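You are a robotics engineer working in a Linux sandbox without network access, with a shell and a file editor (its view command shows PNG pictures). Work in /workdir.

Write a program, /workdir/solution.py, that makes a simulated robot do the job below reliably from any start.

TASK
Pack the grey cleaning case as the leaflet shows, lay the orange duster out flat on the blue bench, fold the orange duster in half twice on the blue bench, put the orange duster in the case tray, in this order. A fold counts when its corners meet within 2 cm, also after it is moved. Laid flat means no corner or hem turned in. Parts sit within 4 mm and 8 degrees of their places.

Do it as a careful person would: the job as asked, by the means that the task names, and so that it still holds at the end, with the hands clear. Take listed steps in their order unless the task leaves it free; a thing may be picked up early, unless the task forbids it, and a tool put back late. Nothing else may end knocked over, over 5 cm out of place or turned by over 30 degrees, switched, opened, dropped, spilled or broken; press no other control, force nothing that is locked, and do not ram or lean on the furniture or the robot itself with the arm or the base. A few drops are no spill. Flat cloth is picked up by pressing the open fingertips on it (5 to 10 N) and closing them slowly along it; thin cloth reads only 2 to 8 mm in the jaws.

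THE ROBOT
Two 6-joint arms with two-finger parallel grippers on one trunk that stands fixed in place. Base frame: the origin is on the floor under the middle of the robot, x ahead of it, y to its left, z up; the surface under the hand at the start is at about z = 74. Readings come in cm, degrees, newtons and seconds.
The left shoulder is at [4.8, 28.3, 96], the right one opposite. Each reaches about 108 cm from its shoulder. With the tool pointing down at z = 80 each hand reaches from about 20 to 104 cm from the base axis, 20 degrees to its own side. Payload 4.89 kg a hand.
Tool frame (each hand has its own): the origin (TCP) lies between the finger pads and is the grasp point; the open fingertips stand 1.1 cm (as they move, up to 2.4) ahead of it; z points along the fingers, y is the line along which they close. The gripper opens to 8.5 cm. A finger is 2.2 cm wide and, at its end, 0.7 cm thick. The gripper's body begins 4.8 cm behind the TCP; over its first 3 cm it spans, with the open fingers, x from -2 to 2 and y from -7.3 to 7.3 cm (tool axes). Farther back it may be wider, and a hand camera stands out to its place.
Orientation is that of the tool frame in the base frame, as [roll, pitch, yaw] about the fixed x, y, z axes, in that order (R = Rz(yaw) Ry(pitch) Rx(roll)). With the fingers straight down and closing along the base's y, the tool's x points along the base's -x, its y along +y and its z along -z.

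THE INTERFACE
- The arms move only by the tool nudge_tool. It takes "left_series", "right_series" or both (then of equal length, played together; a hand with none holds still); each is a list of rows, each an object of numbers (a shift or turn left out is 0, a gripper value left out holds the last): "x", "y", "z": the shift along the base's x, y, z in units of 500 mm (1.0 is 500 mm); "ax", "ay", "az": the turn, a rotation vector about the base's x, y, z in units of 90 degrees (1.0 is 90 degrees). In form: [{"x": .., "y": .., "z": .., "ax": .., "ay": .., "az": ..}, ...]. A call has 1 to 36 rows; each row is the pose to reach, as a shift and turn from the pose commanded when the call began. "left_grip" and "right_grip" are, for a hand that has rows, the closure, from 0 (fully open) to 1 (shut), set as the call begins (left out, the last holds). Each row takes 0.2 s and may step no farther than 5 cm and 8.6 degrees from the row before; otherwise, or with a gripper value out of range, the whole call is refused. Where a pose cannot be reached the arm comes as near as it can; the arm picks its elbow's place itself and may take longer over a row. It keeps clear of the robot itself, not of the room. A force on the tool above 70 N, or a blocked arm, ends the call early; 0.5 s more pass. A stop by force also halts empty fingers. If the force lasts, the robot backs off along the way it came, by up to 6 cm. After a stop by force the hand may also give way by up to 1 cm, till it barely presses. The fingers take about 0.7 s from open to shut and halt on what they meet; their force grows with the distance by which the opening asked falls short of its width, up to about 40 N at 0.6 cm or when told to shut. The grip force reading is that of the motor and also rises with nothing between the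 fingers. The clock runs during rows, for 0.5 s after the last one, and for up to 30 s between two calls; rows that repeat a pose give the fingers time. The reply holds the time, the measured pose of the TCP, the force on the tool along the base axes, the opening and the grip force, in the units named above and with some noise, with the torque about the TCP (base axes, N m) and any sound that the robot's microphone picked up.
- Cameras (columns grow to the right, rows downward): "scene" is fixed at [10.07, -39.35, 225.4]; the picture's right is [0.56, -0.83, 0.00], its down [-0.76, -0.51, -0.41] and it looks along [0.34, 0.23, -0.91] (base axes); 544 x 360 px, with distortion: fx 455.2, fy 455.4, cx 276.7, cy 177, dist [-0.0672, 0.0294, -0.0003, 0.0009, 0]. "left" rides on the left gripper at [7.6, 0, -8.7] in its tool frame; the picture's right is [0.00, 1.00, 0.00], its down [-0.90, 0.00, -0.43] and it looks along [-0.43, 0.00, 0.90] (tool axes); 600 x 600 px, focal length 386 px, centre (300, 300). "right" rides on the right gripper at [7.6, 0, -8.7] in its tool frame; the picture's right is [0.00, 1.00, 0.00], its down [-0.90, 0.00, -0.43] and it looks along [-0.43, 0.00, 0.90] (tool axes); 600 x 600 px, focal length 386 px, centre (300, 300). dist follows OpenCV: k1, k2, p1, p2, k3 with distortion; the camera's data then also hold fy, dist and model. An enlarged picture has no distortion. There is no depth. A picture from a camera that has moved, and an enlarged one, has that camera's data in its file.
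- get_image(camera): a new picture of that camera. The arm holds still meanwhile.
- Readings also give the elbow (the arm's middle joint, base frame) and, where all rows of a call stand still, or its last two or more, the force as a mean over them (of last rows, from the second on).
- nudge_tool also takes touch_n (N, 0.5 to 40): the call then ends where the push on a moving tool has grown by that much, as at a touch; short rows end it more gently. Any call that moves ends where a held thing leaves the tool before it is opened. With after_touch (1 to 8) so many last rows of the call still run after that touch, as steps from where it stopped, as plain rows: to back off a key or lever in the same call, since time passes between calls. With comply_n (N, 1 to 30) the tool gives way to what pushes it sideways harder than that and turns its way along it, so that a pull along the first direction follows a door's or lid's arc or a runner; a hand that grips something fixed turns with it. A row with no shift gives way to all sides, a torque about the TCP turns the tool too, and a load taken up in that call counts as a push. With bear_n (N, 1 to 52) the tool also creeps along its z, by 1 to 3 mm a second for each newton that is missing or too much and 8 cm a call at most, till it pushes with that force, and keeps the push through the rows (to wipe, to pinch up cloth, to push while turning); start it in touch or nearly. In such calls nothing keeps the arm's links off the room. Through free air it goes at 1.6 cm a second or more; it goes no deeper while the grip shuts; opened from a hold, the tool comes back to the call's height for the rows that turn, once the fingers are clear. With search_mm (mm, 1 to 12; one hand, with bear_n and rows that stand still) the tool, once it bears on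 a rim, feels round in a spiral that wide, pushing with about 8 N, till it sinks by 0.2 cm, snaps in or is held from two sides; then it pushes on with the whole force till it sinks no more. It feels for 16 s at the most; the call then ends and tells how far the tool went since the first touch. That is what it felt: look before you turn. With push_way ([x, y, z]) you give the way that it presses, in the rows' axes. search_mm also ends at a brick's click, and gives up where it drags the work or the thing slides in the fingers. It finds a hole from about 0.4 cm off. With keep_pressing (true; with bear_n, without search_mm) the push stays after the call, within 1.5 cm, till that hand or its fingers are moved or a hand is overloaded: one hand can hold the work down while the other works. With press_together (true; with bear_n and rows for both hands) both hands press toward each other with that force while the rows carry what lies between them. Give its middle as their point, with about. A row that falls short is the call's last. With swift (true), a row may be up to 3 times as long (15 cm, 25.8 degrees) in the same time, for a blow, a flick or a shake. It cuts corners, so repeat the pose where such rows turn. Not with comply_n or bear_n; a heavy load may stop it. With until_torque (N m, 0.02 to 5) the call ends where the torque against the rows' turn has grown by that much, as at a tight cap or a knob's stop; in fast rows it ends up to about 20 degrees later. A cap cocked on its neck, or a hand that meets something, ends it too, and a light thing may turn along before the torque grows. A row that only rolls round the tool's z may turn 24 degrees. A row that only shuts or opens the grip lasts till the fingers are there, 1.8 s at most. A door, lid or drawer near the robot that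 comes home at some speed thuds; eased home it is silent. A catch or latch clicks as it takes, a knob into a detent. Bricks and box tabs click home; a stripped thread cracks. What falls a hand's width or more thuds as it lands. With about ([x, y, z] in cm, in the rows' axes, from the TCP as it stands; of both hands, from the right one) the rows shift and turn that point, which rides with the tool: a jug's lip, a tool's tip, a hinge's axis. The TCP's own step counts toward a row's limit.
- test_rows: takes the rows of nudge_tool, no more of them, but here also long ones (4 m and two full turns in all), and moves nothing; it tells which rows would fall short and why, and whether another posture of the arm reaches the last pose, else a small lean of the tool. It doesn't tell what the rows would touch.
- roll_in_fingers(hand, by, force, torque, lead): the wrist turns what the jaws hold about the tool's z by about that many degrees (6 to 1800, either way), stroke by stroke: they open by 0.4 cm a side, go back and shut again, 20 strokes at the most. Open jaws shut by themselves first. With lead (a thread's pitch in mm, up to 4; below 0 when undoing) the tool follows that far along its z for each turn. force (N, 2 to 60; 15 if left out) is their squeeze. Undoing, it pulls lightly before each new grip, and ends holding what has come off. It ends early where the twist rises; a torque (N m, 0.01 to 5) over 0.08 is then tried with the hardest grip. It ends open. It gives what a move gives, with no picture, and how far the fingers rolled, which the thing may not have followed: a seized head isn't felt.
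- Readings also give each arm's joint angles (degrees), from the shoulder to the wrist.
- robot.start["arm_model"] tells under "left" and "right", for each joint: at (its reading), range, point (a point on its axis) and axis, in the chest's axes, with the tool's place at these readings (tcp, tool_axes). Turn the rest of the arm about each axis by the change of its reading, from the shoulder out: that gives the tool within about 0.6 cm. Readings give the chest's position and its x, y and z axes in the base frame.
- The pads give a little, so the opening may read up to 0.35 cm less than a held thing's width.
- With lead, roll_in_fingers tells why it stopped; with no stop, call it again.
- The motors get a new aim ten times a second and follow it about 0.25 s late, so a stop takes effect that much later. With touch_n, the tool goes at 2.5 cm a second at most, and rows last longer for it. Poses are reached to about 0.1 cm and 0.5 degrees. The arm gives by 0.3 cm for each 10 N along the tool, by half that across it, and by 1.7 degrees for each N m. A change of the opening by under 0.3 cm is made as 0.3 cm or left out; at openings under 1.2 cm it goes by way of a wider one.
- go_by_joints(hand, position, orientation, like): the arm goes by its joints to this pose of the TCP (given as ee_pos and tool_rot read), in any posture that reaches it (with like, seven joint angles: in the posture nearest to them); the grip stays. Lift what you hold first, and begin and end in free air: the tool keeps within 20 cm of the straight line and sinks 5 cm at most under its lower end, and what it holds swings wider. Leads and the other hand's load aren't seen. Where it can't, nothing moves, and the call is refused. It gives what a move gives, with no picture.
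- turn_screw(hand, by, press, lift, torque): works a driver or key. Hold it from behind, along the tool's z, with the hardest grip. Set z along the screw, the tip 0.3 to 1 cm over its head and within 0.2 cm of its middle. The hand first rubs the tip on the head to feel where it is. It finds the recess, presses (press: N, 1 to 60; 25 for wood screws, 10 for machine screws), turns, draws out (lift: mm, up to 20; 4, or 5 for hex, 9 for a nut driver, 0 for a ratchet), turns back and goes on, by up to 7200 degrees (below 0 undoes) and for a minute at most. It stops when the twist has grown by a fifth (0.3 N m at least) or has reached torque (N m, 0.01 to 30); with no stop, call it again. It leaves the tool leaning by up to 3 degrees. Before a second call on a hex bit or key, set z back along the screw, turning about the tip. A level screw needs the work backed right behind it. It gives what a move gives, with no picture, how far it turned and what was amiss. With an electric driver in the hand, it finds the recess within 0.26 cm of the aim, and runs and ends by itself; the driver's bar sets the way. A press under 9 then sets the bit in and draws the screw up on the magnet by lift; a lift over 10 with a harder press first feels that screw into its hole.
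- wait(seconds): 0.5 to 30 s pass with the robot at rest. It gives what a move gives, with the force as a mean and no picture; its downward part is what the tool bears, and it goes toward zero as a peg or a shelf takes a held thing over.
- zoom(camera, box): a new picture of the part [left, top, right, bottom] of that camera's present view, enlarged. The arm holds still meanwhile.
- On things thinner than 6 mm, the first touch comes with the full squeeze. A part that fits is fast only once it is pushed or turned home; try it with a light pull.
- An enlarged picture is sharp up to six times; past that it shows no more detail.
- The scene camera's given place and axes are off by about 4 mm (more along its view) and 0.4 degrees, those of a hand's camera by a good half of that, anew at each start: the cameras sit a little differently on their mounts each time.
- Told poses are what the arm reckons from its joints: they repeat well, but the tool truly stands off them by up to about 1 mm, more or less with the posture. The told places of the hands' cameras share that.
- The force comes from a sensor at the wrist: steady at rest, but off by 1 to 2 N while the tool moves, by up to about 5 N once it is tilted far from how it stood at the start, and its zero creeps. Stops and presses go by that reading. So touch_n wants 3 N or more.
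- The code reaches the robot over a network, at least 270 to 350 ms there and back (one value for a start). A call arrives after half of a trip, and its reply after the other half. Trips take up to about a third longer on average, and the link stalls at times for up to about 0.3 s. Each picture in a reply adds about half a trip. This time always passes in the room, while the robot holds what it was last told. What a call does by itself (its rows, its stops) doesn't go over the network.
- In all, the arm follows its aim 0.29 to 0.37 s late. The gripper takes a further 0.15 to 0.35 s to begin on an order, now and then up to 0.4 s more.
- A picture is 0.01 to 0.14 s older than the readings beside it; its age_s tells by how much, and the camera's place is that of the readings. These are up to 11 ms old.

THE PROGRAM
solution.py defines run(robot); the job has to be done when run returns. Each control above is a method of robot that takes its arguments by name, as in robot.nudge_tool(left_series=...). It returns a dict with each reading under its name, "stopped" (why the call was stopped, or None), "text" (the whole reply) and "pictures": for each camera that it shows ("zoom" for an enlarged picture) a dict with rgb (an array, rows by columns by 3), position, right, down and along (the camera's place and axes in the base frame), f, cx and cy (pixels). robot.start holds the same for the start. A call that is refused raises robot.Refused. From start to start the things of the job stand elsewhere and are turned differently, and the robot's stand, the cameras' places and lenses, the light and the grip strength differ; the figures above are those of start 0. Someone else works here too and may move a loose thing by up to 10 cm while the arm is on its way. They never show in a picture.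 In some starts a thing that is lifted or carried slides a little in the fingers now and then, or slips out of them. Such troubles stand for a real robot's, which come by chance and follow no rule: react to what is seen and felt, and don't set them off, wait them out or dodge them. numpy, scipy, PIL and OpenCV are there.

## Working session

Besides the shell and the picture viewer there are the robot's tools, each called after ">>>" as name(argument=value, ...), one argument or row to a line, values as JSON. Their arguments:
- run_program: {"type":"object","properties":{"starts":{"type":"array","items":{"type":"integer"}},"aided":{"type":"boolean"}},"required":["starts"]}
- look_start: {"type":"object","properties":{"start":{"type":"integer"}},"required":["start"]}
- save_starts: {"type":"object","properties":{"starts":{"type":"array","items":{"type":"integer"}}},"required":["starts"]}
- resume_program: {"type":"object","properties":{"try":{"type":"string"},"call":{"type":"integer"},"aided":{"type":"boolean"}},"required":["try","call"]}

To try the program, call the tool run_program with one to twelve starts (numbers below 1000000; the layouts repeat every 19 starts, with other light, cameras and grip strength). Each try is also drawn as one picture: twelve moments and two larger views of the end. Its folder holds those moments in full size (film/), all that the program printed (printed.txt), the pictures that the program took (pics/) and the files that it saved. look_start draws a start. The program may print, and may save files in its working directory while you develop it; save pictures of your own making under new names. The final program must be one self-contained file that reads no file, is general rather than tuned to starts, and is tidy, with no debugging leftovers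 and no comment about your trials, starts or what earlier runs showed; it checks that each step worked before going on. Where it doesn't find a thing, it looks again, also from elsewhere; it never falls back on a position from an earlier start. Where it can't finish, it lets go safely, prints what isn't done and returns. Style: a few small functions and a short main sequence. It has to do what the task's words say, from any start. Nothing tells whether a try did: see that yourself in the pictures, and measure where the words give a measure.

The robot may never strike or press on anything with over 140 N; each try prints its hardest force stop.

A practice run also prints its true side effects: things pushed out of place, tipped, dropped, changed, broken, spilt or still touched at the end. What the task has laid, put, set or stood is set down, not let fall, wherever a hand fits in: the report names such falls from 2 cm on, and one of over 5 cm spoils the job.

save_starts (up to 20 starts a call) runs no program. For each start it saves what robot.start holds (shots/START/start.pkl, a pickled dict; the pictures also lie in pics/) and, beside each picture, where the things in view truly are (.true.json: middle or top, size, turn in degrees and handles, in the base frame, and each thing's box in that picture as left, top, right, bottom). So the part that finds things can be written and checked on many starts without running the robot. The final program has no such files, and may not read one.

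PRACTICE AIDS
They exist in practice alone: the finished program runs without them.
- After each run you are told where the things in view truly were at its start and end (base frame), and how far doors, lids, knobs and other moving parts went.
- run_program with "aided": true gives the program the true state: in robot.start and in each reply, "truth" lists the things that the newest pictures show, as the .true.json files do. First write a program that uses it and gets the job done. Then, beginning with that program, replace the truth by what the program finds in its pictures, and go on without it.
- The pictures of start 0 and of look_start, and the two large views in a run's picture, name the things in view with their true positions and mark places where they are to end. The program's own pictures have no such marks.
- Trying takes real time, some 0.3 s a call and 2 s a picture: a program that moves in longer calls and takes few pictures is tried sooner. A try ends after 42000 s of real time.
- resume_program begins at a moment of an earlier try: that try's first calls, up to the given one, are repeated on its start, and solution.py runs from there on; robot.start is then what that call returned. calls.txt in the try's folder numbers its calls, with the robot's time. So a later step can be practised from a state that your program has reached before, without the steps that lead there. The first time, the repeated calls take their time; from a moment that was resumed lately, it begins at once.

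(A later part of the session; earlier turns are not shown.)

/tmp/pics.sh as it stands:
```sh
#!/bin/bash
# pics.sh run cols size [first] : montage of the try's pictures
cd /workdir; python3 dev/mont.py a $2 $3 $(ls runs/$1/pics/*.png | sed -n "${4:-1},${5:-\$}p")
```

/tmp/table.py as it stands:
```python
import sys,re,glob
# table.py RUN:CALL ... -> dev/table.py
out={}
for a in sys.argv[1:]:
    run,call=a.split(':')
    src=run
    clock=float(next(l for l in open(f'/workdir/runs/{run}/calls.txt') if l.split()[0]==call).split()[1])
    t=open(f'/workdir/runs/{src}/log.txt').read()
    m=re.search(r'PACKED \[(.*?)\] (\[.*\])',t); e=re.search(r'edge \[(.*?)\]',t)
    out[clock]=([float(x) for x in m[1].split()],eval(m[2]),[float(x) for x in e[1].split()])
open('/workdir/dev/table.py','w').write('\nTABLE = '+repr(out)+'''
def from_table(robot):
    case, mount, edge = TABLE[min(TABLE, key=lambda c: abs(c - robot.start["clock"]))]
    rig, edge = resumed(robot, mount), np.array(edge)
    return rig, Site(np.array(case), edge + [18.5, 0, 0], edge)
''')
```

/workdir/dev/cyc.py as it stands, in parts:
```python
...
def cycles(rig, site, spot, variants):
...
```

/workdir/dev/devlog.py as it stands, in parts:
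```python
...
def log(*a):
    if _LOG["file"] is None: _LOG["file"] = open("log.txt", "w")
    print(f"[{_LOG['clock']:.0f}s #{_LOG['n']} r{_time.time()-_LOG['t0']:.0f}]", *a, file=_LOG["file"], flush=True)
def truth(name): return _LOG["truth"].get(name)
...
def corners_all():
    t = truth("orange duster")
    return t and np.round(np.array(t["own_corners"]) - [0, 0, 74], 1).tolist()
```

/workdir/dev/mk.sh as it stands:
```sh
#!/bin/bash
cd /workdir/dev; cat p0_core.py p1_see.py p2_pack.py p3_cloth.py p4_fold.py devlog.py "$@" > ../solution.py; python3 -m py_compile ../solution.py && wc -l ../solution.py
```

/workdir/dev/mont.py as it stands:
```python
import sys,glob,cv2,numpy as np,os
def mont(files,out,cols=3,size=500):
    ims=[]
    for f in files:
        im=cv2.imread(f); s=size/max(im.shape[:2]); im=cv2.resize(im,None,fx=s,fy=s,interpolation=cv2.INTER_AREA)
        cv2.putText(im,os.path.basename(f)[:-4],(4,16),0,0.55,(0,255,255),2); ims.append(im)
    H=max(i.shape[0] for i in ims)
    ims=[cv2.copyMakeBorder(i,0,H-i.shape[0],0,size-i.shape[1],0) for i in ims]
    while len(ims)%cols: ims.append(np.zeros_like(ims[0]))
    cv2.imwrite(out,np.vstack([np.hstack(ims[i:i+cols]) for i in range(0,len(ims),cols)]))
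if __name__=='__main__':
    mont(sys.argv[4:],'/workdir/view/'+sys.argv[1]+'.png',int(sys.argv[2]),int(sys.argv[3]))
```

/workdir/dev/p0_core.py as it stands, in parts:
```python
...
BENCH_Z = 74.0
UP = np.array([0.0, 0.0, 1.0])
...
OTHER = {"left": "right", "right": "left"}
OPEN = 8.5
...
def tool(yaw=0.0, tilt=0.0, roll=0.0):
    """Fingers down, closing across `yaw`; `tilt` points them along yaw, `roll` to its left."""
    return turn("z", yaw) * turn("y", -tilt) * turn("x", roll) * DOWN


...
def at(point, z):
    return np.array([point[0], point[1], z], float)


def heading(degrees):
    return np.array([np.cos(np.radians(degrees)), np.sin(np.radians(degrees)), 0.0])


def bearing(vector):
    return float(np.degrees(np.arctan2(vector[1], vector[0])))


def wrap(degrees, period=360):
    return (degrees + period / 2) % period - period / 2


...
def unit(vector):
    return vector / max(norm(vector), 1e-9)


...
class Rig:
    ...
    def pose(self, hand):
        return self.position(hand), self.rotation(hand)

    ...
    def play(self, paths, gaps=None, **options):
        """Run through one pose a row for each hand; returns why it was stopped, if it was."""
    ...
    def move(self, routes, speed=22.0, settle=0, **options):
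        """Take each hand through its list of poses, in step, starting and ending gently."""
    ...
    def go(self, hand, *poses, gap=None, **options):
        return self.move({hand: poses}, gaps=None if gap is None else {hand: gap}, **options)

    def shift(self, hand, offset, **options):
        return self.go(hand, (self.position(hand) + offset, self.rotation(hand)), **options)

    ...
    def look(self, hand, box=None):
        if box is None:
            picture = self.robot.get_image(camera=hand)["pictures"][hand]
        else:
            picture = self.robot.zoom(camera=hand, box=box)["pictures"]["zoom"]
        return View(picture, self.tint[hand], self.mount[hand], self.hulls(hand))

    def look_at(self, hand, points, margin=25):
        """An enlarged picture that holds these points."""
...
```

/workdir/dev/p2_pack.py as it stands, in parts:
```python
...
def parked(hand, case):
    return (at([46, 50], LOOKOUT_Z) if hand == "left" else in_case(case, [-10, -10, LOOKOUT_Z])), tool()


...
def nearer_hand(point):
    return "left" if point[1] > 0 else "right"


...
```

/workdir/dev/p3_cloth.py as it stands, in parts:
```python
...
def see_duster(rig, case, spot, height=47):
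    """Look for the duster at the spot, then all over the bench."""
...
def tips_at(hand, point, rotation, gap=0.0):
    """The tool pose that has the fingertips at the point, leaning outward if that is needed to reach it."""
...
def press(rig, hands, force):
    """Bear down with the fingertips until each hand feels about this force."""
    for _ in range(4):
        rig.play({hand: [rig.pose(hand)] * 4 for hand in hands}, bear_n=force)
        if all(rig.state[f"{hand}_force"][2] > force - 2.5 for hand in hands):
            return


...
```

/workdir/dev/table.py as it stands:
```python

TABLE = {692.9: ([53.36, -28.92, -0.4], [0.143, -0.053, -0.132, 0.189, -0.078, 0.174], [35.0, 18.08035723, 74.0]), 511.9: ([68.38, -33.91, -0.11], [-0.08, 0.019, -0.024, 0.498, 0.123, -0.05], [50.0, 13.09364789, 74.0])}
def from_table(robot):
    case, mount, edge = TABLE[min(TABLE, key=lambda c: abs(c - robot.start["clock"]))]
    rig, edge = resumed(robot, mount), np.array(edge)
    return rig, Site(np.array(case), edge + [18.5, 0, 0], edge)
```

```bash
cd /workdir; for s in 19 25 28 34; do echo == $s; grep -E "\] (duster|REC|worst)" runs/052_start$s/log.txt | sed -E 's/ r[0-9]+\]/]/; s/^\[[0-9]+s (#[0-9]+)\]/\1/; s/np.float64//g' | tr -d "'," | cut -c1-170 | head -24; done
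```

```text
== 19
#119 duster 168 sides [20.3  1.7 22.2  7.4] [20. 23.] (open 0.22 z [0.1 0.7 2.2 0.1] 5.0)
#131 duster 258 sides [26.9  5.6 26.5 10.2] [29.9 25.4] (open 0.32 z [0.1 1.2 0.1 0.1] 3.9)
#142 duster 399 sides [12.2 29.3 10.6 22.9] [25.1 31.3] (open 0.48 z [0.1 0.1 0.1 0.2] 3.4)
#160 duster 362 sides [21.9 13.  23.4 23.7] [34.3 19.9] (open 0.46 z [0.1 0.1 0.8 0.2] 3.4)
#175 duster 477 sides [15.4 26.9 24.4 23.9] [29.3 34.1] (open 0.59 z [0.1 0.1 0.2 0.1] 2.8)
#190 duster 735 sides [27.5 28.2 26.1 27.1] [39.2 37.7] (open 0.86 z [0.1 0.1 1.2 0.1] 1.7)
#205 duster 732 sides [24.4 28.3 27.6 27.4] [38.  38.2] (open 0.87 z [0.1 0.1 1.4 0.1] 2.5)
#218 duster 675 sides [29.  23.  28.4 22.7] [36.4 36.9] (open 0.81 z [0.1 -5.8 -5.9 0.5] 1.1)
#226 duster 848 sides [28.5 28.8 29.4 28.4] [40.5 40.8] (open 1.0 z [0.1 0.1 1.1 0.7] 1.1)
#226 REC 0 flat 0 0 [[68.2 24.6 0.1] [38.8 25.2 0.1] [38.3 -4.0 1.1] [67.9 -4.3 0.7]]
#242 duster 426 sides [13.8 29.4 14.5 29. ] [32.6 32.2] (open 0.5 z [0.2 0.1 0.1 1.5] 1.5)
#243 REC 0 one 1.5 2 [[62.1 24.8 0.2] [62.3 24.5 0.1] [62.2 -4.8 0.1] [62.2 -4.3 1.5]]
#255 duster 213 sides [14.  14.3 14.4 14.5] [20.2 20.3] (open 0.27 z [0.6 0.4 0.2 0.1] 1.6)
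#256 REC 0 two 1.9 6 [[46.1 -7.3 0.6] [46.4 -7.3 0.4] [46.2 -7.1 0.2] [44.5 -7.6 0.1]]
#270 duster 248 sides [14.3 16.8 15.  14.5] [21.3 21.5] (open 0.29 z [0.5 1.2 1.0 0.5] 2.1)
#271 REC 0 tray 4.1 6 [[41.3 -47.4 0.5] [43.5 -50.8 1.2] [43.6 -50.7 1.0] [44.2 -50.1 0.5]]
#273 duster 243 sides [14.  16.5 14.8 14.3] [20.9 21.1] (open 0.29 z [0.5 1.2 1.0 0.5] 2.1)
#284 duster 273 sides [18.6  8.3 22.3 12.2] [21.3 24.1] (open 0.34 z [1.1 0.7 1.0 1.8] 4.0)
#295 duster 450 sides [18.4 20.8 26.2 25.4] [37.7 22.9] (open 0.56 z [0.1 0.1 2.9 0.8] 3.6)
#310 duster 563 sides [23.1 27.4 14.6 28. ] [31.3 35. ] (open 0.69 z [0.1 0.1 0.1 0.1] 3.6)
#325 duster 620 sides [29.8 19.  28.6 22.8] [36.7 35. ] (open 0.74 z [0.1 1.1 0.1 0.3] 2.6)
#340 duster 736 sides [24.6 28.2 26.8 27.9] [37.8 38.1] (open 0.88 z [0.1 0.1 0.9 0.3] 2.4)
#355 duster 673 sides [29.  23.  28.6 22.7] [36.6 36.8] (open 0.81 z [0.1 -5.4 -5.8 0.9] 1.0)
#363 duster 847 sides [28.4 29.2 28.6 28.6] [40.6 40.6] (open 0.99 z [0.1 0.1 0.9 0.8] 1.0)
== 25
#160 duster 181 sides [15.2  9.  19.7  9.9] [21.3 17.9] (open 0.23 z [0.1 0.1 2.8 0.1] 6.8)
#170 duster 316 sides [32.4  4.5 29.1  5.2] [32.2 29.9] (open 0.39 z [0.2 0.1 0.1 0.2] 3.8)
#185 duster 530 sides [28.6 25.7 30.4 10.6] [37.1 30.1] (open 0.63 z [0.9 0.1 0.1 0.3] 2.6)
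#200 duster 733 sides [27.  29.  24.7 27.9] [37.8 39.1] (open 0.87 z [0.1 0.1 0.1 0.1] 2.1)
#215 duster 777 sides [29.2 25.6 28.7 27.9] [39.  39.8] (open 0.93 z [0.1 0.1 0.1 0.8] 1.7)
#215 worst [0.4 0.7 1.8 0.5] 2
#228 duster 687 sides [23.3 29.  23.4 28.8] [37.4 37. ] (open 0.83 z [0.1 -5.0 -5.5 0.6] 0.6)
#237 duster 852 sides [29.2 28.5 29.1 28.5] [41.  40.5] (open 1.0 z [0.1 0.1 0.1 0.6] 0.6)
#237 REC 0 flat 0 0 [[83.7 -1.9 0.1] [54.0 -2.1 0.1] [54.0 26.9 0.1] [83.5 27.3 0.6]]
#253 duster 430 sides [14.4 29.6 14.5 29.1] [32.8 32.6] (open 0.53 z [0.2 0.1 0.4 0.7] 0.9)
#254 REC 0 one 0.5 2 [[67.4 -1.4 0.2] [67.1 -1.3 0.1] [66.9 27.9 0.4] [67.3 28.0 0.7]]
#269 duster 216 sides [14.2 14.6 14.8 13.7] [19.3 21.1] (open 0.26 z [0.3 0.1 0.8 1.0] 2.3)
#270 REC 0 two 3.1 6 [[60.1 -4.3 0.3] [60.5 -1.5 0.1] [61.2 -3.9 0.8] [61.2 -4.4 1.0]]
#286 duster 235 sides [13.8 14.9 15.4 14.4] [20.  21.3] (open 0.25 z [0.8 0.5 1.2 1.5] 3.0)
#287 REC 0 tray 2.6 6 [[57.6 -38.0 0.8] [60.2 -38.3 0.5] [58.5 -39.2 1.2] [58.0 -38.8 1.5]]
#289 duster 227 sides [13.5 14.5 15.1 13.9] [19.5 20.8] (open 0.25 z [0.8 0.5 1.2 1.5] 3.0)
#298 duster 347 sides [ 9.2 21.5 15.4 31.1] [26.7 30.3] (open 0.42 z [0.3 0.1 0.2 0.4] 3.3)
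#315 duster 404 sides [29.5  9.5 28.3 14.4] [31.6 30.8] (open 0.5 z [0.1 0.1 0.1 0.1] 2.7)
#330 duster 725 sides [24.8 29.2 23.6 29.2] [38.1 37.7] (open 0.85 z [0.1 0.4 0.1 0.5] 2.2)
#345 duster 682 sides [23.2 29.1 22.1 28.6] [37.2 36.2] (open 0.82 z [0.1 0.1 -5.4 -5.7] 0.8)
#353 duster 851 sides [28.9 28.9 27.9 28.7] [40.8 40. ] (open 1.0 z [0.1 0.1 0.1 0.5] 0.7)
#353 REC 1 flat 0 0 [[84.7 28.0 0.1] [83.0 0.0 0.1] [55.1 -1.4 0.1] [55.2 28.1 0.5]]
#369 duster 428 sides [14.1 29.6 14.  29.3] [32.6 32.6] (open 0.52 z [0.2 0.3 0.3 0.1] 1.6)
#370 REC 1 one 2.8 2 [[67.3 28.2 0.2] [65.3 0.4 0.3] [67.2 -1.6 0.3] [67.0 28.1 0.1]]
== 28
#162 duster 203 sides [20.2  7.6 20.9  9. ] [25.2 18.6] (open 0.26 z [0.1 0.3 2.2 0.2] 5.6)
#172 duster 403 sides [16.7 29.6 25.  11.6] [26.5 27.6] (open 0.5 z [0.8 0.6 0.1 0.1] 3.7)
#189 duster 372 sides [22.5 33.5 23.4  4.9] [27.2 25.3] (open 0.47 z [0.4 0.1 0.1 0.9] 3.7)
#202 duster 695 sides [28.7 28.  26.7 20.6] [37.1 36.1] (open 0.82 z [0.1 0.1 0.1 1.8] 2.4)
#215 duster 636 sides [20.7 28.9 23.1 28.2] [36.5 35.4] (open 0.78 z [-5.8 0.1 0.1 -7.1] 0.7)
#223 duster 833 sides [27.9 28.9 28.7 27.9] [40.2 39.9] (open 0.99 z [0.1 0.1 0.1 1.6] 1.6)
#223 REC 0 flat 0 0 [[36.1 -5.2 0.1] [65.3 -2.9 0.1] [63.2 25.8 0.1] [34.6 23.9 1.6]]
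#239 duster 419 sides [14.3 29.3 14.1 28.8] [32.1 32.6] (open 0.49 z [0.3 0.5 0.8 0.1] 1.0)
#240 REC 0 one 0.8 2 [[62.2 -4.5 0.3] [62.1 -4.4 0.5] [62.1 24.6 0.8] [62.1 24.9 0.1]]
#253 duster 210 sides [14.6 14.4 14.3 13.3] [19.4 20.6] (open 0.25 z [0.1 0.1 0.8 0.2] 2.4)
#254 REC 0 two 1.5 6 [[41.2 -6.9 0.1] [40.3 -7.1 0.1] [41.3 -6.9 0.8] [41.7 -6.7 0.2]]
#268 duster 225 sides [14.2 15.4 14.3 13.8] [20.3 20.4] (open 0.26 z [0.7 0.5 1.2 0.8] 3.3)
#269 REC 0 tray 2.1 6 [[38.5 -44.3 0.7] [38.5 -43.6 0.5] [37.5 -42.7 1.2] [38.6 -44.4 0.8]]
#271 duster 216 sides [13.7 15.1 14.4 13. ] [19.8 19.9] (open 0.26 z [0.7 0.5 1.2 0.8] 3.3)
#282 duster 244 sides [15.7 12.7 17.1 12.4] [21.6 19.6] (open 0.3 z [0.6 0.1 0.6 0.1] 3.3)
#294 duster 308 sides [13.6 24.9  7.  26.1] [28.3 26.3] (open 0.38 z [0.1 0.1 0.9 0.1] 3.2)
#309 duster 690 sides [28.5 27.6 27.7 22.2] [38.9 36. ] (open 0.81 z [0.3 0.3 0.3 2.3] 2.4)
#324 duster 658 sides [28.6 22.3 28.1 22.9] [36.6 35.9] (open 0.79 z [-6.4 -5.8 0.1 0.2] 1.0)
#332 duster 842 sides [28.5 28.9 28.1 28.9] [40.6 40.4] (open 1.0 z [0.4 0.4 0.1 0.3] 0.8)
#332 REC 1 flat 0 0 [[33.7 -4.4 0.4] [34.4 24.7 0.4] [63.9 23.9 0.1] [63.1 -5.0 0.3]]
#348 duster 423 sides [13.4 29.3 13.8 28.8] [31.9 32.2] (open 0.5 z [0.1 0.1 0.2 0.4] 1.4)
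#349 REC 1 one 1.1 2 [[62.0 -4.3 0.1] [62.1 25.0 0.1] [61.2 25.6 0.2] [62.4 -3.7 0.4]]
#362 duster 248 sides [14.4 15.5 14.2 15. ] [19.8 22. ] (open 0.29 z [0.3 0.3 0.1 0.3] 3.0)
#363 REC 1 two 8.9 6 [[45.1 -2.0 0.3] [45.3 -1.1 0.3] [43.1 -5.6 0.1] [40.0 -8.2 0.3]]
== 34
#145 duster 180 sides [18.7  7.2 12.2  9.2] [19.1 15. ] (open 0.23 z [0.1 0.1 5.8 0.5] 6.2)
#154 duster 328 sides [15.1 34.2  4.8 26.8] [29.  34.1] (open 0.41 z [0.2 0.1 1.0 0.2] 2.8)
#173 duster 702 sides [28.6 26.5 27.8 22.1] [39.2 35. ] (open 0.84 z [0.1 0.8 0.1 1.6] 2.6)
#188 duster 655 sides [28.8 22.2 28.  22.3] [36.9 35.2] (open 0.79 z [-5.9 -5.8 0.1 1.4] 1.4)
#196 duster 830 sides [28.8 28.1 28.  28.4] [40.7 39.4] (open 1.0 z [0.1 0.9 0.1 1.4] 1.4)
#196 REC 0 flat 0 0 [[54.1 24.1 0.1] [54.4 -5.1 0.9] [83.2 -5.8 0.1] [82.7 22.7 1.4]]
#212 duster 429 sides [29.5 13.8 29.7 14.1] [32.7 32.7] (open 0.53 z [0.1 0.1 0.2 1.6] 1.6)
#213 REC 0 one 2.2 2 [[67.2 25.2 0.1] [67.0 -4.3 0.1] [66.8 -4.9 0.2] [66.3 23.8 1.6]]
#226 duster 231 sides [14.2 15.9 14.1 15.1] [20.8 21.2] (open 0.27 z [0.1 0.1 0.1 1.9] 1.9)
#227 REC 0 two 2.9 6 [[62.5 -8.6 0.1] [60.7 -7.5 0.1] [59.9 -7.8 0.1] [60.5 -7.6 1.9]]
#243 duster 241 sides [14.3 16.3 15.1 15. ] [21.6 21.3] (open 0.28 z [0.8 0.6 0.5 2.5] 2.6)
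#244 REC 0 tray 2.8 6 [[58.4 -46.2 0.8] [59.1 -45.5 0.6] [58.3 -44.2 0.5] [59.0 -44.0 2.5]]
#246 duster 235 sides [14.1 15.9 14.7 14.5] [21.1 20.8] (open 0.28 z [0.8 0.6 0.5 2.5] 2.6)
#257 duster 301 sides [22.2 12.3 19.6 11. ] [23.4 24.4] (open 0.37 z [0.1 0.1 0.2 3.4] 3.4)
#273 duster 278 sides [30.1  8.5 25.4 11.6] [33.5 24.7] (open 0.35 z [0.1 0.1 0.2 2.7] 3.3)
#282 duster 365 sides [28.   8.6 25.3 13.4] [33.5 23.1] (open 0.45 z [1.2 0.1 0.1 0.1] 3.0)
#301 duster 503 sides [28.7 14.2 23.9 22.6] [32.3 31.2] (open 0.6 z [0.1 0.1 0.1 1.3] 4.3)
#316 duster 436 sides [28.3 14.2 23.8 18. ] [30.  30.8] (open 0.53 z [0.1 0.1 0.1 1.1] 3.7)
#330 duster 390 sides [26.6 11.7 24.2 16.2] [28.8 28.9] (open 0.48 z [0.1 0.1 0.1 1.0] 3.2)
#344 duster 518 sides [22.9 28.5 14.2 26.8] [37.8 27. ] (open 0.62 z [0.1 1.5 0.4 0.1] 3.8)
#356 duster 391 sides [12.6 25.8  9.5 34.1] [35. 28.] (open 0.48 z [0.7 1.3 0.1 0.1] 2.5)
#367 duster 343 sides [14.2 24.4  7.1 33.4] [33.5 27.3] (open 0.43 z [1.1 0.1 0.1 0.1] 2.9)
#381 duster 649 sides [23.1 27.  23.8 24.4] [33.8 35.6] (open 0.77 z [0.1 0.2 0.1 0.1] 3.4)
#396 duster 653 sides [29.  22.7 27.2 22.7] [36.7 35.4] (open 0.8 z [-6.1 0.1 0.6 -4.8] 1.1)
```

```bash
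cd /workdir/dev; python3 /tmp/table.py 052_start34:196 052_start28:223 052_start19:226; cat > x10.py <<'EOF'

def run(robot):
    rig, site = from_table(robot)
    duster = see_duster(rig, site.case, site.middle)
    c = np.array(truth("orange duster")["own_corners"]); mid = c.mean(axis=0)
    log("before", corners_all())
    for k in np.argsort(-c[:, 2])[:2]:
        p = at(c[k], BENCH_Z); out = unit(at(p - mid, 0)); hand = nearer_hand(p - site.middle)
        yaw = wrap(bearing(out) + 90, 180)
        rig.move({hand: [tips_at(hand, p + 14 * UP, tool(yaw))], OTHER[hand]: [parked(OTHER[hand], site.case)]}, gaps={hand: OPEN}, settle=1)
        rig.go(hand, tips_at(hand, p - 3 * heading(yaw) + 5 * UP, tool(yaw)), settle=1)
        rig.look_at(hand, [p], 40)
        yaw = wrap(bearing(out), 180)
        rig.go(hand, tips_at(hand, p - 4 * out + 6 * UP, tool(yaw)), tips_at(hand, p - 4 * out + 0.45 * UP, tool(yaw)), gap=0, settle=2)
        rig.go(hand, tips_at(hand, p + 0.5 * out + 0.45 * UP, tool(yaw)), speed=4, settle=1)
        press(rig, [hand], 6)
        rig.shift(hand, 6 * UP, settle=3)
        rig.look(hand)
        log("stroked", k, corners_all())
        rig.robot.wait(seconds=10)
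        rig.look(hand)
        log("later", k, corners_all())
        rig.shift(hand, 10 * UP, gap=OPEN)
    duster = see_duster(rig, site.case, site.middle)
EOF
./mk.sh cyc.py table.py x10.py
```

```text
1580 ../solution.py
```

>>> resume_program(
  try="052_start34",
  call=196,
  aided=true,
)

```text
start 34: the program ran to its end; ended at 560 s after 29 calls; force stops 0; side effects: none; picture: runs/053_start34/film.png
truly, at the start (base frame, cm): contact cleaner can middle [67.4, -4.0, 80.2], turned 37.0 degrees; swab tube middle [68.7, 8.8, 78.4], turned 114.0 degrees; polish jar middle [58.1, 38.5, 76.7], turned 47.0 degrees; dusting brush middle [56.8, 18.7, 74.8], turned -98.0 degrees; spirit bottle middle [69.2, 31.4, 78.1], turned -158.0 degrees; dial oil vial middle [67.0, 13.5, 77.9], turned -61.0 degrees; orange duster middle [81.1, 23.1, 75.9], its own corners [[77.1, 23.9, 74.1], [84.1, 16.5, 74.1], [77.0, 20.4, 79.8], [84.5, 35.8, 74.5]], 23% lying open; blue bench top [84.8, -8.5, 74.0], turned -90.0 degrees; case tray top [64.7, -39.0, 74.4], turned -90.0 degrees; grey cleaning case middle [68.3, -39.0, 75.8], turned -90.0 degrees
truly, at the end (base frame, cm): contact cleaner can middle [78.7, -29.3, 80.8], turned 36.0 degrees; swab tube middle [78.7, -34.0, 79.0], turned 113.0 degrees; polish jar middle [78.7, -38.2, 77.4], turned 46.0 degrees; dusting brush middle [78.7, -42.3, 80.7], turned -90.0 degrees; spirit bottle middle [78.7, -45.8, 78.7], turned -158.0 degrees; dial oil vial middle [78.7, -49.5, 78.5], turned -60.0 degrees; orange duster middle [67.3, 7.6, 74.1], its own corners [[52.7, 22.8, 74.1], [52.6, -6.9, 74.6], [81.6, -7.4, 74.1], [81.8, 21.7, 75.1]], 100% lying open; blue bench top [84.8, -8.5, 74.0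], turned -90.0 degrees; case tray top [64.7, -39.0, 74.4], turned -90.0 degrees; grey cleaning case middle [68.3, -39.0, 75.8], turned -90.0 degrees
```

```bash
cd /workdir; R=$(ls runs | tail -1); echo $R; cat runs/$R/log.txt | cut -c1-200; ls runs/$R/pics | wc -l; /tmp/pics.sh $R 4 400 3
```

```text
053_start34
[488s #4 r505] duster 830 sides [28.7 28.  28.  28.6] [40.7 39.5] ('open', 1.0, 'z', [0.1, 0.9, 0.1, 1.4], 1.4)
[488s #4 r505] before [[54.1, 24.1, 0.1], [54.4, -5.1, 0.9], [83.2, -5.8, 0.1], [82.7, 22.7, 1.4]]
[507s #12 r525] stroked 3 [[55.2, 25.1, 0.1], [55.4, -4.1, 0.9], [83.9, -5.2, 0.1], [84.4, 24.1, 1.1]]
[519s #14 r531] later 3 [[55.2, 25.1, 0.1], [55.4, -4.1, 0.9], [83.9, -5.2, 0.1], [84.4, 24.1, 1.1]]
[540s #23 r553] stroked 1 [[52.7, 22.8, 0.1], [52.6, -6.9, 0.6], [81.6, -7.4, 0.1], [81.8, 21.7, 1.1]]
[551s #25 r560] later 1 [[52.7, 22.8, 0.1], [52.6, -6.9, 0.6], [81.6, -7.4, 0.1], [81.8, 21.7, 1.1]]
[560s #29 r565] duster 839 sides [29.1 28.4 28.6 28.7] [40.7 40.4] ('open', 1.0, 'z', [0.1, 0.6, 0.1, 1.1], 1.1)
22
```

View /workdir/view/a.png

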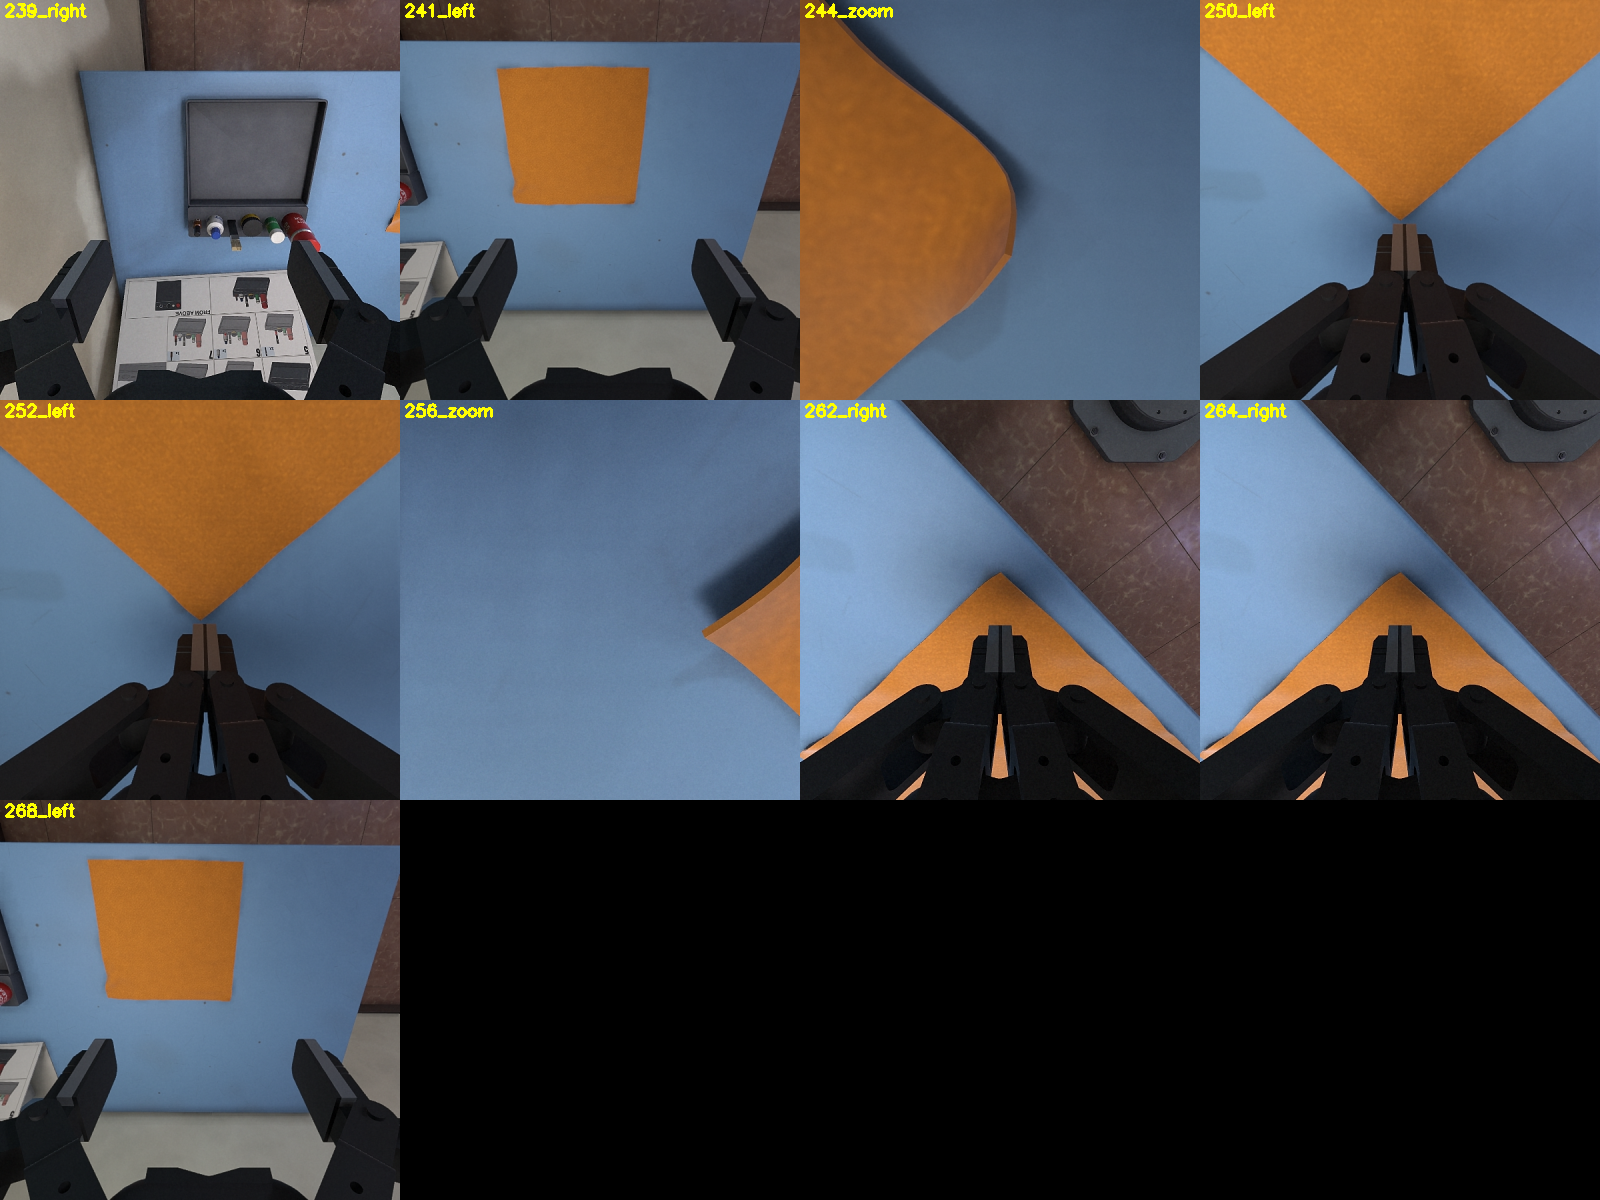

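```bash
cd /workdir/dev; cat > x10.py <<'EOF'

def run(robot):
    rig, site = from_table(robot)
    duster = see_duster(rig, site.case, site.middle)
    log("before", corners_all())
    c = np.array(truth("orange duster")["own_corners"])
    for k in np.argsort(-c[:, 2])[:2]:
        for force, rows, inside in ((6, 1, 0.6), (6, 25, 0.6), (25, 25, 0.6), (25, 10, 2.0), (25, 10, 0.0)):
            c = np.array(truth("orange duster")["own_corners"]); mid = c.mean(axis=0)
            out = unit(at(c[k] - mid, 0)); p = at(mid, BENCH_Z) + 20.6 * out; hand = nearer_hand(p - site.middle)
            yaw = wrap(bearing(out), 180)
            rig.move({hand: [tips_at(hand, p - (inside + 1) * out + 6 * UP, tool(yaw)), tips_at(hand, p - (inside + 1) * out + 2 * UP, tool(yaw)), tips_at(hand, p - inside * out + 0.5 * UP, tool(yaw))], OTHER[hand]: [parked(OTHER[hand], site.case)] * 3}, gaps={hand: 0}, settle=1)
            press(rig, [hand], force)
            rig.play({hand: [rig.pose(hand)] * rows}, bear_n=force)
            f = rig.state[hand + "_force"][2]
            rig.shift(hand, 6 * UP, settle=3)
            rig.look(hand)
            log("pressed", k, force, rows, inside, f, corners_all())
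        rig.shift(hand, 10 * UP, gap=OPEN)
EOF
./mk.sh cyc.py table.py x10.py
```

```text
1575 ../solution.py
```

>>> resume_program(
  try="052_start34",
  call=196,
  aided=true,
)

```text
start 34: the program ran to its end; ended at 604 s after 57 calls; force stops 0; side effects: none; picture: runs/054_start34/film.png
truly, at the start (base frame, cm): contact cleaner can middle [67.4, -4.0, 80.2], turned 37.0 degrees; swab tube middle [68.7, 8.8, 78.4], turned 114.0 degrees; polish jar middle [58.1, 38.5, 76.7], turned 47.0 degrees; dusting brush middle [56.8, 18.7, 74.8], turned -98.0 degrees; spirit bottle middle [69.2, 31.4, 78.1], turned -158.0 degrees; dial oil vial middle [67.0, 13.5, 77.9], turned -61.0 degrees; orange duster middle [81.1, 23.1, 75.9], its own corners [[77.1, 23.9, 74.1], [84.1, 16.5, 74.1], [77.0, 20.4, 79.8], [84.5, 35.8, 74.5]], 23% lying open; blue bench top [84.8, -8.5, 74.0], turned -90.0 degrees; case tray top [64.7, -39.0, 74.4], turned -90.0 degrees; grey cleaning case middle [68.3, -39.0, 75.8], turned -90.0 degrees
truly, at the end (base frame, cm): contact cleaner can middle [78.7, -29.3, 80.8], turned 36.0 degrees; swab tube middle [78.7, -34.0, 79.0], turned 113.0 degrees; polish jar middle [78.7, -38.2, 77.4], turned 46.0 degrees; dusting brush middle [78.7, -42.3, 80.7], turned -90.0 degrees; spirit bottle middle [78.7, -45.8, 78.7], turned -158.0 degrees; dial oil vial middle [78.7, -49.5, 78.5], turned -60.0 degrees; orange duster middle [68.8, 9.1, 74.1], its own corners [[54.1, 24.1, 74.1], [54.3, -5.1, 74.7], [83.2, -5.8, 74.1], [83.3, 23.0, 74.8]], 100% lying open; blue bench top [84.8, -8.5, 74.0], turned -90.0 degrees; case tray top [64.7, -39.0, 74.4], turned -90.0 degrees; grey cleaning case middle [68.3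, -39.0, 75.8], turned -90.0 degrees
```

```bash
cd /workdir; R=$(ls runs | tail -1); echo $R; cat runs/$R/log.txt | cut -c1-200
```

```text
054_start34
[488s #4 r4] duster 829 sides [28.7 28.  28.  28.6] [40.7 39.4] ('open', 1.0, 'z', [0.1, 0.9, 0.1, 1.4], 1.4)
[488s #4 r4] before [[54.1, 24.1, 0.1], [54.4, -5.1, 0.9], [83.2, -5.8, 0.1], [82.7, 22.7, 1.4]]
[498s #9 r19] pressed 3 6 1 0.6 6.5 [[54.1, 24.1, 0.1], [54.4, -5.1, 0.9], [83.2, -5.8, 0.1], [83.1, 22.9, 0.9]]
[511s #14 r39] pressed 3 6 25 0.6 6.2 [[54.1, 24.1, 0.1], [54.4, -5.1, 0.9], [83.2, -5.8, 0.1], [83.2, 23.0, 1.0]]
[523s #19 r58] pressed 3 25 25 0.6 24.7 [[54.1, 24.1, 0.1], [54.4, -5.1, 0.9], [83.2, -5.8, 0.1], [83.2, 23.0, 0.9]]
[533s #24 r74] pressed 3 25 10 2.0 25.1 [[54.1, 24.1, 0.1], [54.4, -5.1, 0.9], [83.2, -5.8, 0.1], [83.3, 23.0, 0.9]]
[544s #30 r90] pressed 3 25 10 0.0 24.3 [[54.1, 24.1, 0.1], [54.4, -5.1, 0.9], [83.2, -5.8, 0.1], [83.3, 23.0, 0.8]]
[557s #36 r106] pressed 1 6 1 0.6 7.2 [[54.1, 24.1, 0.1], [54.3, -5.1, 0.8], [83.2, -5.8, 0.1], [83.3, 23.0, 0.8]]
[569s #41 r123] pressed 1 6 25 0.6 6.4 [[54.1, 24.1, 0.1], [54.3, -5.1, 0.8], [83.2, -5.8, 0.1], [83.3, 23.0, 0.8]]
[582s #46 r146] pressed 1 25 25 0.6 23.6 [[54.1, 24.1, 0.1], [54.3, -5.1, 0.8], [83.2, -5.8, 0.1], [83.3, 23.0, 0.8]]
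[592s #51 r161] pressed 1 25 10 2.0 25.1 [[54.1, 24.1, 0.1], [54.3, -5.1, 0.7], [83.2, -5.8, 0.1], [83.3, 23.0, 0.8]]
[601s #56 r177] pressed 1 25 10 0.0 24.9 [[54.1, 24.1, 0.1], [54.3, -5.1, 0.7], [83.2, -5.8, 0.1], [83.3, 23.0, 0.8]]
```

```bash
cd /workdir; for s in 19 23 25 26 28 32 34 36; do echo == $s; awk '/REC . one/{f=1} f{print} /REC . two/{f=0}' runs/052_start$s/log.txt | grep -v duster | sed -E 's/ r[0-9]+\]/]/; s/^\[[0-9]+s (#[0-9]+)\]/\1/; s/np.float64//g; s/\(\[[-0-9., ]+\], /(/g' | tr -d "',[" | cut -c1-150; done; ls runs/052_start19/pics | tail -22 | tr '\n' ' '
```

```text
== 19
#243 REC 0 one 1.5 2 62.1 24.8 0.2] 62.3 24.5 0.1] 62.2 -4.8 0.1] 62.2 -4.3 1.5]]
#246 pinched {left: (0.4 29.7 False) right: (0.4 29.6 False)}
#248 hang 0.35 0.35] 62.0 -6.8 3.2] 61.7 -7.2 2.8] 61.6 -7.1 3.2] 60.3 -7.4 4.5]]
#256 REC 0 two 1.9 6 46.1 -7.3 0.6] 46.4 -7.3 0.4] 46.2 -7.1 0.2] 44.5 -7.6 0.1]]
#380 REC 1 one 1.5 2 62.2 24.8 1.3] 60.9 24.1 1.1] 62.0 -4.5 0.1] 62.2 -4.4 1.4]]
#385 pinched {left: (0.35 29.9 True) right: (0.72 19.0 False)}
#387 hang 0.35 0.4] 61.3 -8.4 3.2] 63.0 -7.0 2.2] 60.2 -7.2 2.1] 58.4 -7.0 3.1]]
#395 REC 1 two 7.1 6 46.2 -8.7 0.1] 47.0 -6.9 1.5] 47.1 -7.4 0.7] 41.1 -3.8 0.1]]
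== 23
#198 REC 0 one 2.5 2 62.1 4.0 0.1] 61.7 5.1 2.3] 62.3 34.0 0.3] 62.1 33.5 0.1]]
#202 pinched {left: (0.36 43.5 False) right: (0.39 43.2 False)}
#204 hang 0.36 0.39] 61.3 1.6 3.1] 59.7 2.4 4.0] 64.4 1.3 3.3] 64.0 2.2 3.1]]
#212 REC 0 two 4.0 6 46.1 1.6 0.5] 43.3 3.6 0.1] 46.4 1.2 1.1] 46.3 1.5 0.8]]
== 25
#254 REC 0 one 0.5 2 67.4 -1.4 0.2] 67.1 -1.3 0.1] 66.9 27.9 0.4] 67.3 28.0 0.7]]
#260 pinched {left: (0.35 26.9 True) right: (1.24 24.5 False)}
#262 hang 0.35 0.41] 75.7 -4.2 3.4] 75.9 -2.6 3.0] 79.1 -3.9 3.4] 79.6 -4.4 3.4]]
#270 REC 0 two 3.1 6 60.1 -4.3 0.3] 60.5 -1.5 0.1] 61.2 -3.9 0.8] 61.2 -4.4 1.0]]
#370 REC 1 one 2.8 2 67.3 28.2 0.2] 65.3 0.4 0.3] 67.2 -1.6 0.3] 67.0 28.1 0.1]]
#374 pinched {left: (0.41 26.6 False) right: (0.49 16.2 False)}
#376 hang 0.41 0.41] 78.0 -3.8 1.6] 76.6 -1.7 3.1] 76.4 -3.8 1.2] 77.8 -3.8 1.1]]
#384 REC 1 two 3.6 6 62.9 -4.3 0.9] 60.3 -2.0 0.3] 62.9 -3.9 0.6] 63.3 -3.9 1.0]]
== 26
#210 REC 0 one 7.0 2 54.9 -3.4 0.1] 61.0 -0.4 1.6] 62.4 27.6 0.2] 62.0 25.5 0.1]]
#214 pinched {left: (0.31 30.6 False) right: (0.37 31.0 False)}
#216 hang 0.28 0.31] 63.1 4.7 0.1] 67.4 -2.6 4.2] 69.3 -3.7 3.7] 68.2 -3.2 4.9]]
#224 REC 0 two 4.2 3 54.6 4.5 0.3] 47.2 -2.0 0.1] 50.9 -3.9 0.1] 49.7 -3.3 0.1]]
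== 28
#240 REC 0 one 0.8 2 62.2 -4.5 0.3] 62.1 -4.4 0.5] 62.1 24.6 0.8] 62.1 24.9 0.1]]
#244 pinched {left: (0.44 36.4 False) right: (0.44 37.2 False)}
#246 hang 0.41 0.41] 56.4 -6.9 2.8] 56.2 -6.8 3.3] 58.9 -7.1 3.5] 56.9 -6.5 2.9]]
#254 REC 0 two 1.5 6 41.2 -6.9 0.1] 40.3 -7.1 0.1] 41.3 -6.9 0.8] 41.7 -6.7 0.2]]
#349 REC 1 one 1.1 2 62.0 -4.3 0.1] 62.1 25.0 0.1] 61.2 25.6 0.2] 62.4 -3.7 0.4]]
#353 pinched {left: (0.41 22.0 False) right: (1.0 34.3 False)}
#355 hang 0.32 1.04] 56.9 -0.3 0.1] 57.8 -0.4 0.1] 59.2 -5.8 1.8] 58.0 -6.8 3.4]]
#363 REC 1 two 8.9 6 45.1 -2.0 0.3] 45.3 -1.1 0.3] 43.1 -5.6 0.1] 40.0 -8.2 0.3]]
== 32
#228 REC 0 one 1.5 2 61.9 24.6 2.0] 61.5 24.2 1.0] 62.1 -4.9 0.2] 61.7 -4.4 1.6]]
#234 pinched {left: (0.39 26.8 True) right: (0.36 34.1 False)}
#236 hang 0.39 0.36] 69.1 -6.5 3.3] 68.0 -6.1 3.1] 66.2 -7.0 3.1] 65.2 -6.3 3.9]]
#244 REC 0 two 2.3 6 50.9 -7.0 2.3] 51.3 -6.4 1.1] 51.3 -6.9 0.1] 50.1 -7.1 0.1]]
#337 REC 1 one 1.7 2 61.6 -4.3 1.7] 62.4 24.2 0.2] 62.2 24.9 0.1] 62.0 -4.4 0.1]]
#340 pinched {left: (0.36 33.1 False) right: (0.45 33.9 False)}
#342 hang 0.33 0.39] 65.4 -7.4 3.2] 67.7 -5.9 2.6] 68.4 -7.2 1.5] 67.2 -6.8 1.7]]
#350 REC 1 two 3.5 6 50.2 -8.9 0.1] 51.9 -6.2 0.5] 52.9 -7.6 0.4] 52.7 -6.5 0.1]]
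== 34
#213 REC 0 one 2.2 2 67.2 25.2 0.1] 67.0 -4.3 0.1] 66.8 -4.9 0.2] 66.3 23.8 1.6]]
#217 pinched {left: (0.95 29.9 False) right: (1.05 31.0 False)}
#219 hang 0.6 0.4] 78.4 -8.1 1.7] 77.1 -7.1 3.3] 75.9 -7.2 3.4] 80.8 -6.4 4.1]]
#227 REC 0 two 2.9 6 62.5 -8.6 0.1] 60.7 -7.5 0.1] 59.9 -7.8 0.1] 60.5 -7.6 1.9]]
== 36
#219 REC 0 one 2.1 2 62.0 28.3 0.1] 62.2 -1.1 0.1] 61.3 -1.2 2.0] 62.3 28.0 0.3]]
#225 pinched {left: (0.4 18.1 True) right: (1.08 24.6 False)}
#227 hang 0.4 0.44] 62.0 -2.3 1.6] 61.4 -3.8 4.0] 58.6 -2.6 3.9] 63.5 -3.9 3.2]]
#235 REC 0 two 2.8 6 47.5 -2.8 0.1] 45.0 -4.1 0.3] 45.2 -4.0 0.1] 45.9 -3.9 0.7]]
#457 REC 1 one 2.3 2 61.9 -1.3 1.1] 61.9 27.3 2.2] 61.6 28.3 0.1] 62.0 -0.9 0.8]]
#461 pinched {left: (0.36 27.3 False) right: (0.44 27.5 False)}
#463 hang 0.36 0.44] 60.3 -4.8 3.1] 65.0 -4.2 4.0] 61.7 -3.5 1.6] 60.5 -2.9 1.5]]
#471 REC 1 two 3.0 6 45.8 -5.0 0.1] 46.0 -4.6 2.3] 47.7 -4.2 0.1] 47.8 -3.7 0.1]]
359_right.json 359_right.png 375_right.json 375_right.png 391_right.json 391_right.png 407_right.json 407_right.png 415_right.json 415_right.png 432_right.json 432_right.png 433_zoom.json 433_zoom.png 448_right.json 448_right.png 449_zoom.json 449_zoom.png 463_right.json 463_right.png 464_zoom.json 464_zoom.png 
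```

```bash
cd /workdir; cat dev/mont.py; cat > /tmp/recpics.py <<'EOF'
import sys,glob,json,os,re
# recpics.py RUN stage : list zoom picture files for REC lines of that stage
out=[]
for run in sorted(glob.glob(f'/workdir/runs/{sys.argv[1]}_*')):
    if not os.path.exists(run+'/cycles.jsonl'): continue
    rows=[json.loads(l) for l in open(run+'/cycles.jsonl')]
    rows=[r for r in rows if r['stage']!='flat']
    z=sorted(glob.glob(run+'/pics/*zoom.png'))[-len(rows):]
    for r,f in zip(rows,z):
        if r['stage']==sys.argv[2]:
            n=f"/tmp/rp/{run[-2:]}c{r['cycle']}_{r['miss']}.png"; os.makedirs('/tmp/rp',exist_ok=True); os.system(f'cp {f} {n}'); out.append(n)
print(' '.join(out))
EOF
python3 dev/mont.py a 5 330 $(python3 /tmp/recpics.py 052 two)
```

```text
import sys,glob,cv2,numpy as np,os
def mont(files,out,cols=3,size=500):
    ims=[]
    for f in files:
        im=cv2.imread(f); s=size/max(im.shape[:2]); im=cv2.resize(im,None,fx=s,fy=s,interpolation=cv2.INTER_AREA)
        cv2.putText(im,os.path.basename(f)[:-4],(4,16),0,0.55,(0,255,255),2); ims.append(im)
    H=max(i.shape[0] for i in ims)
    ims=[cv2.copyMakeBorder(i,0,H-i.shape[0],0,size-i.shape[1],0) for i in ims]
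    while len(ims)%cols: ims.append(np.zeros_like(ims[0]))
    cv2.imwrite(out,np.vstack([np.hstack(ims[i:i+cols]) for i in range(0,len(ims),cols)]))
if __name__=='__main__':
    mont(sys.argv[4:],'/workdir/view/'+sys.argv[1]+'.png',int(sys.argv[2]),int(sys.argv[3]))
```

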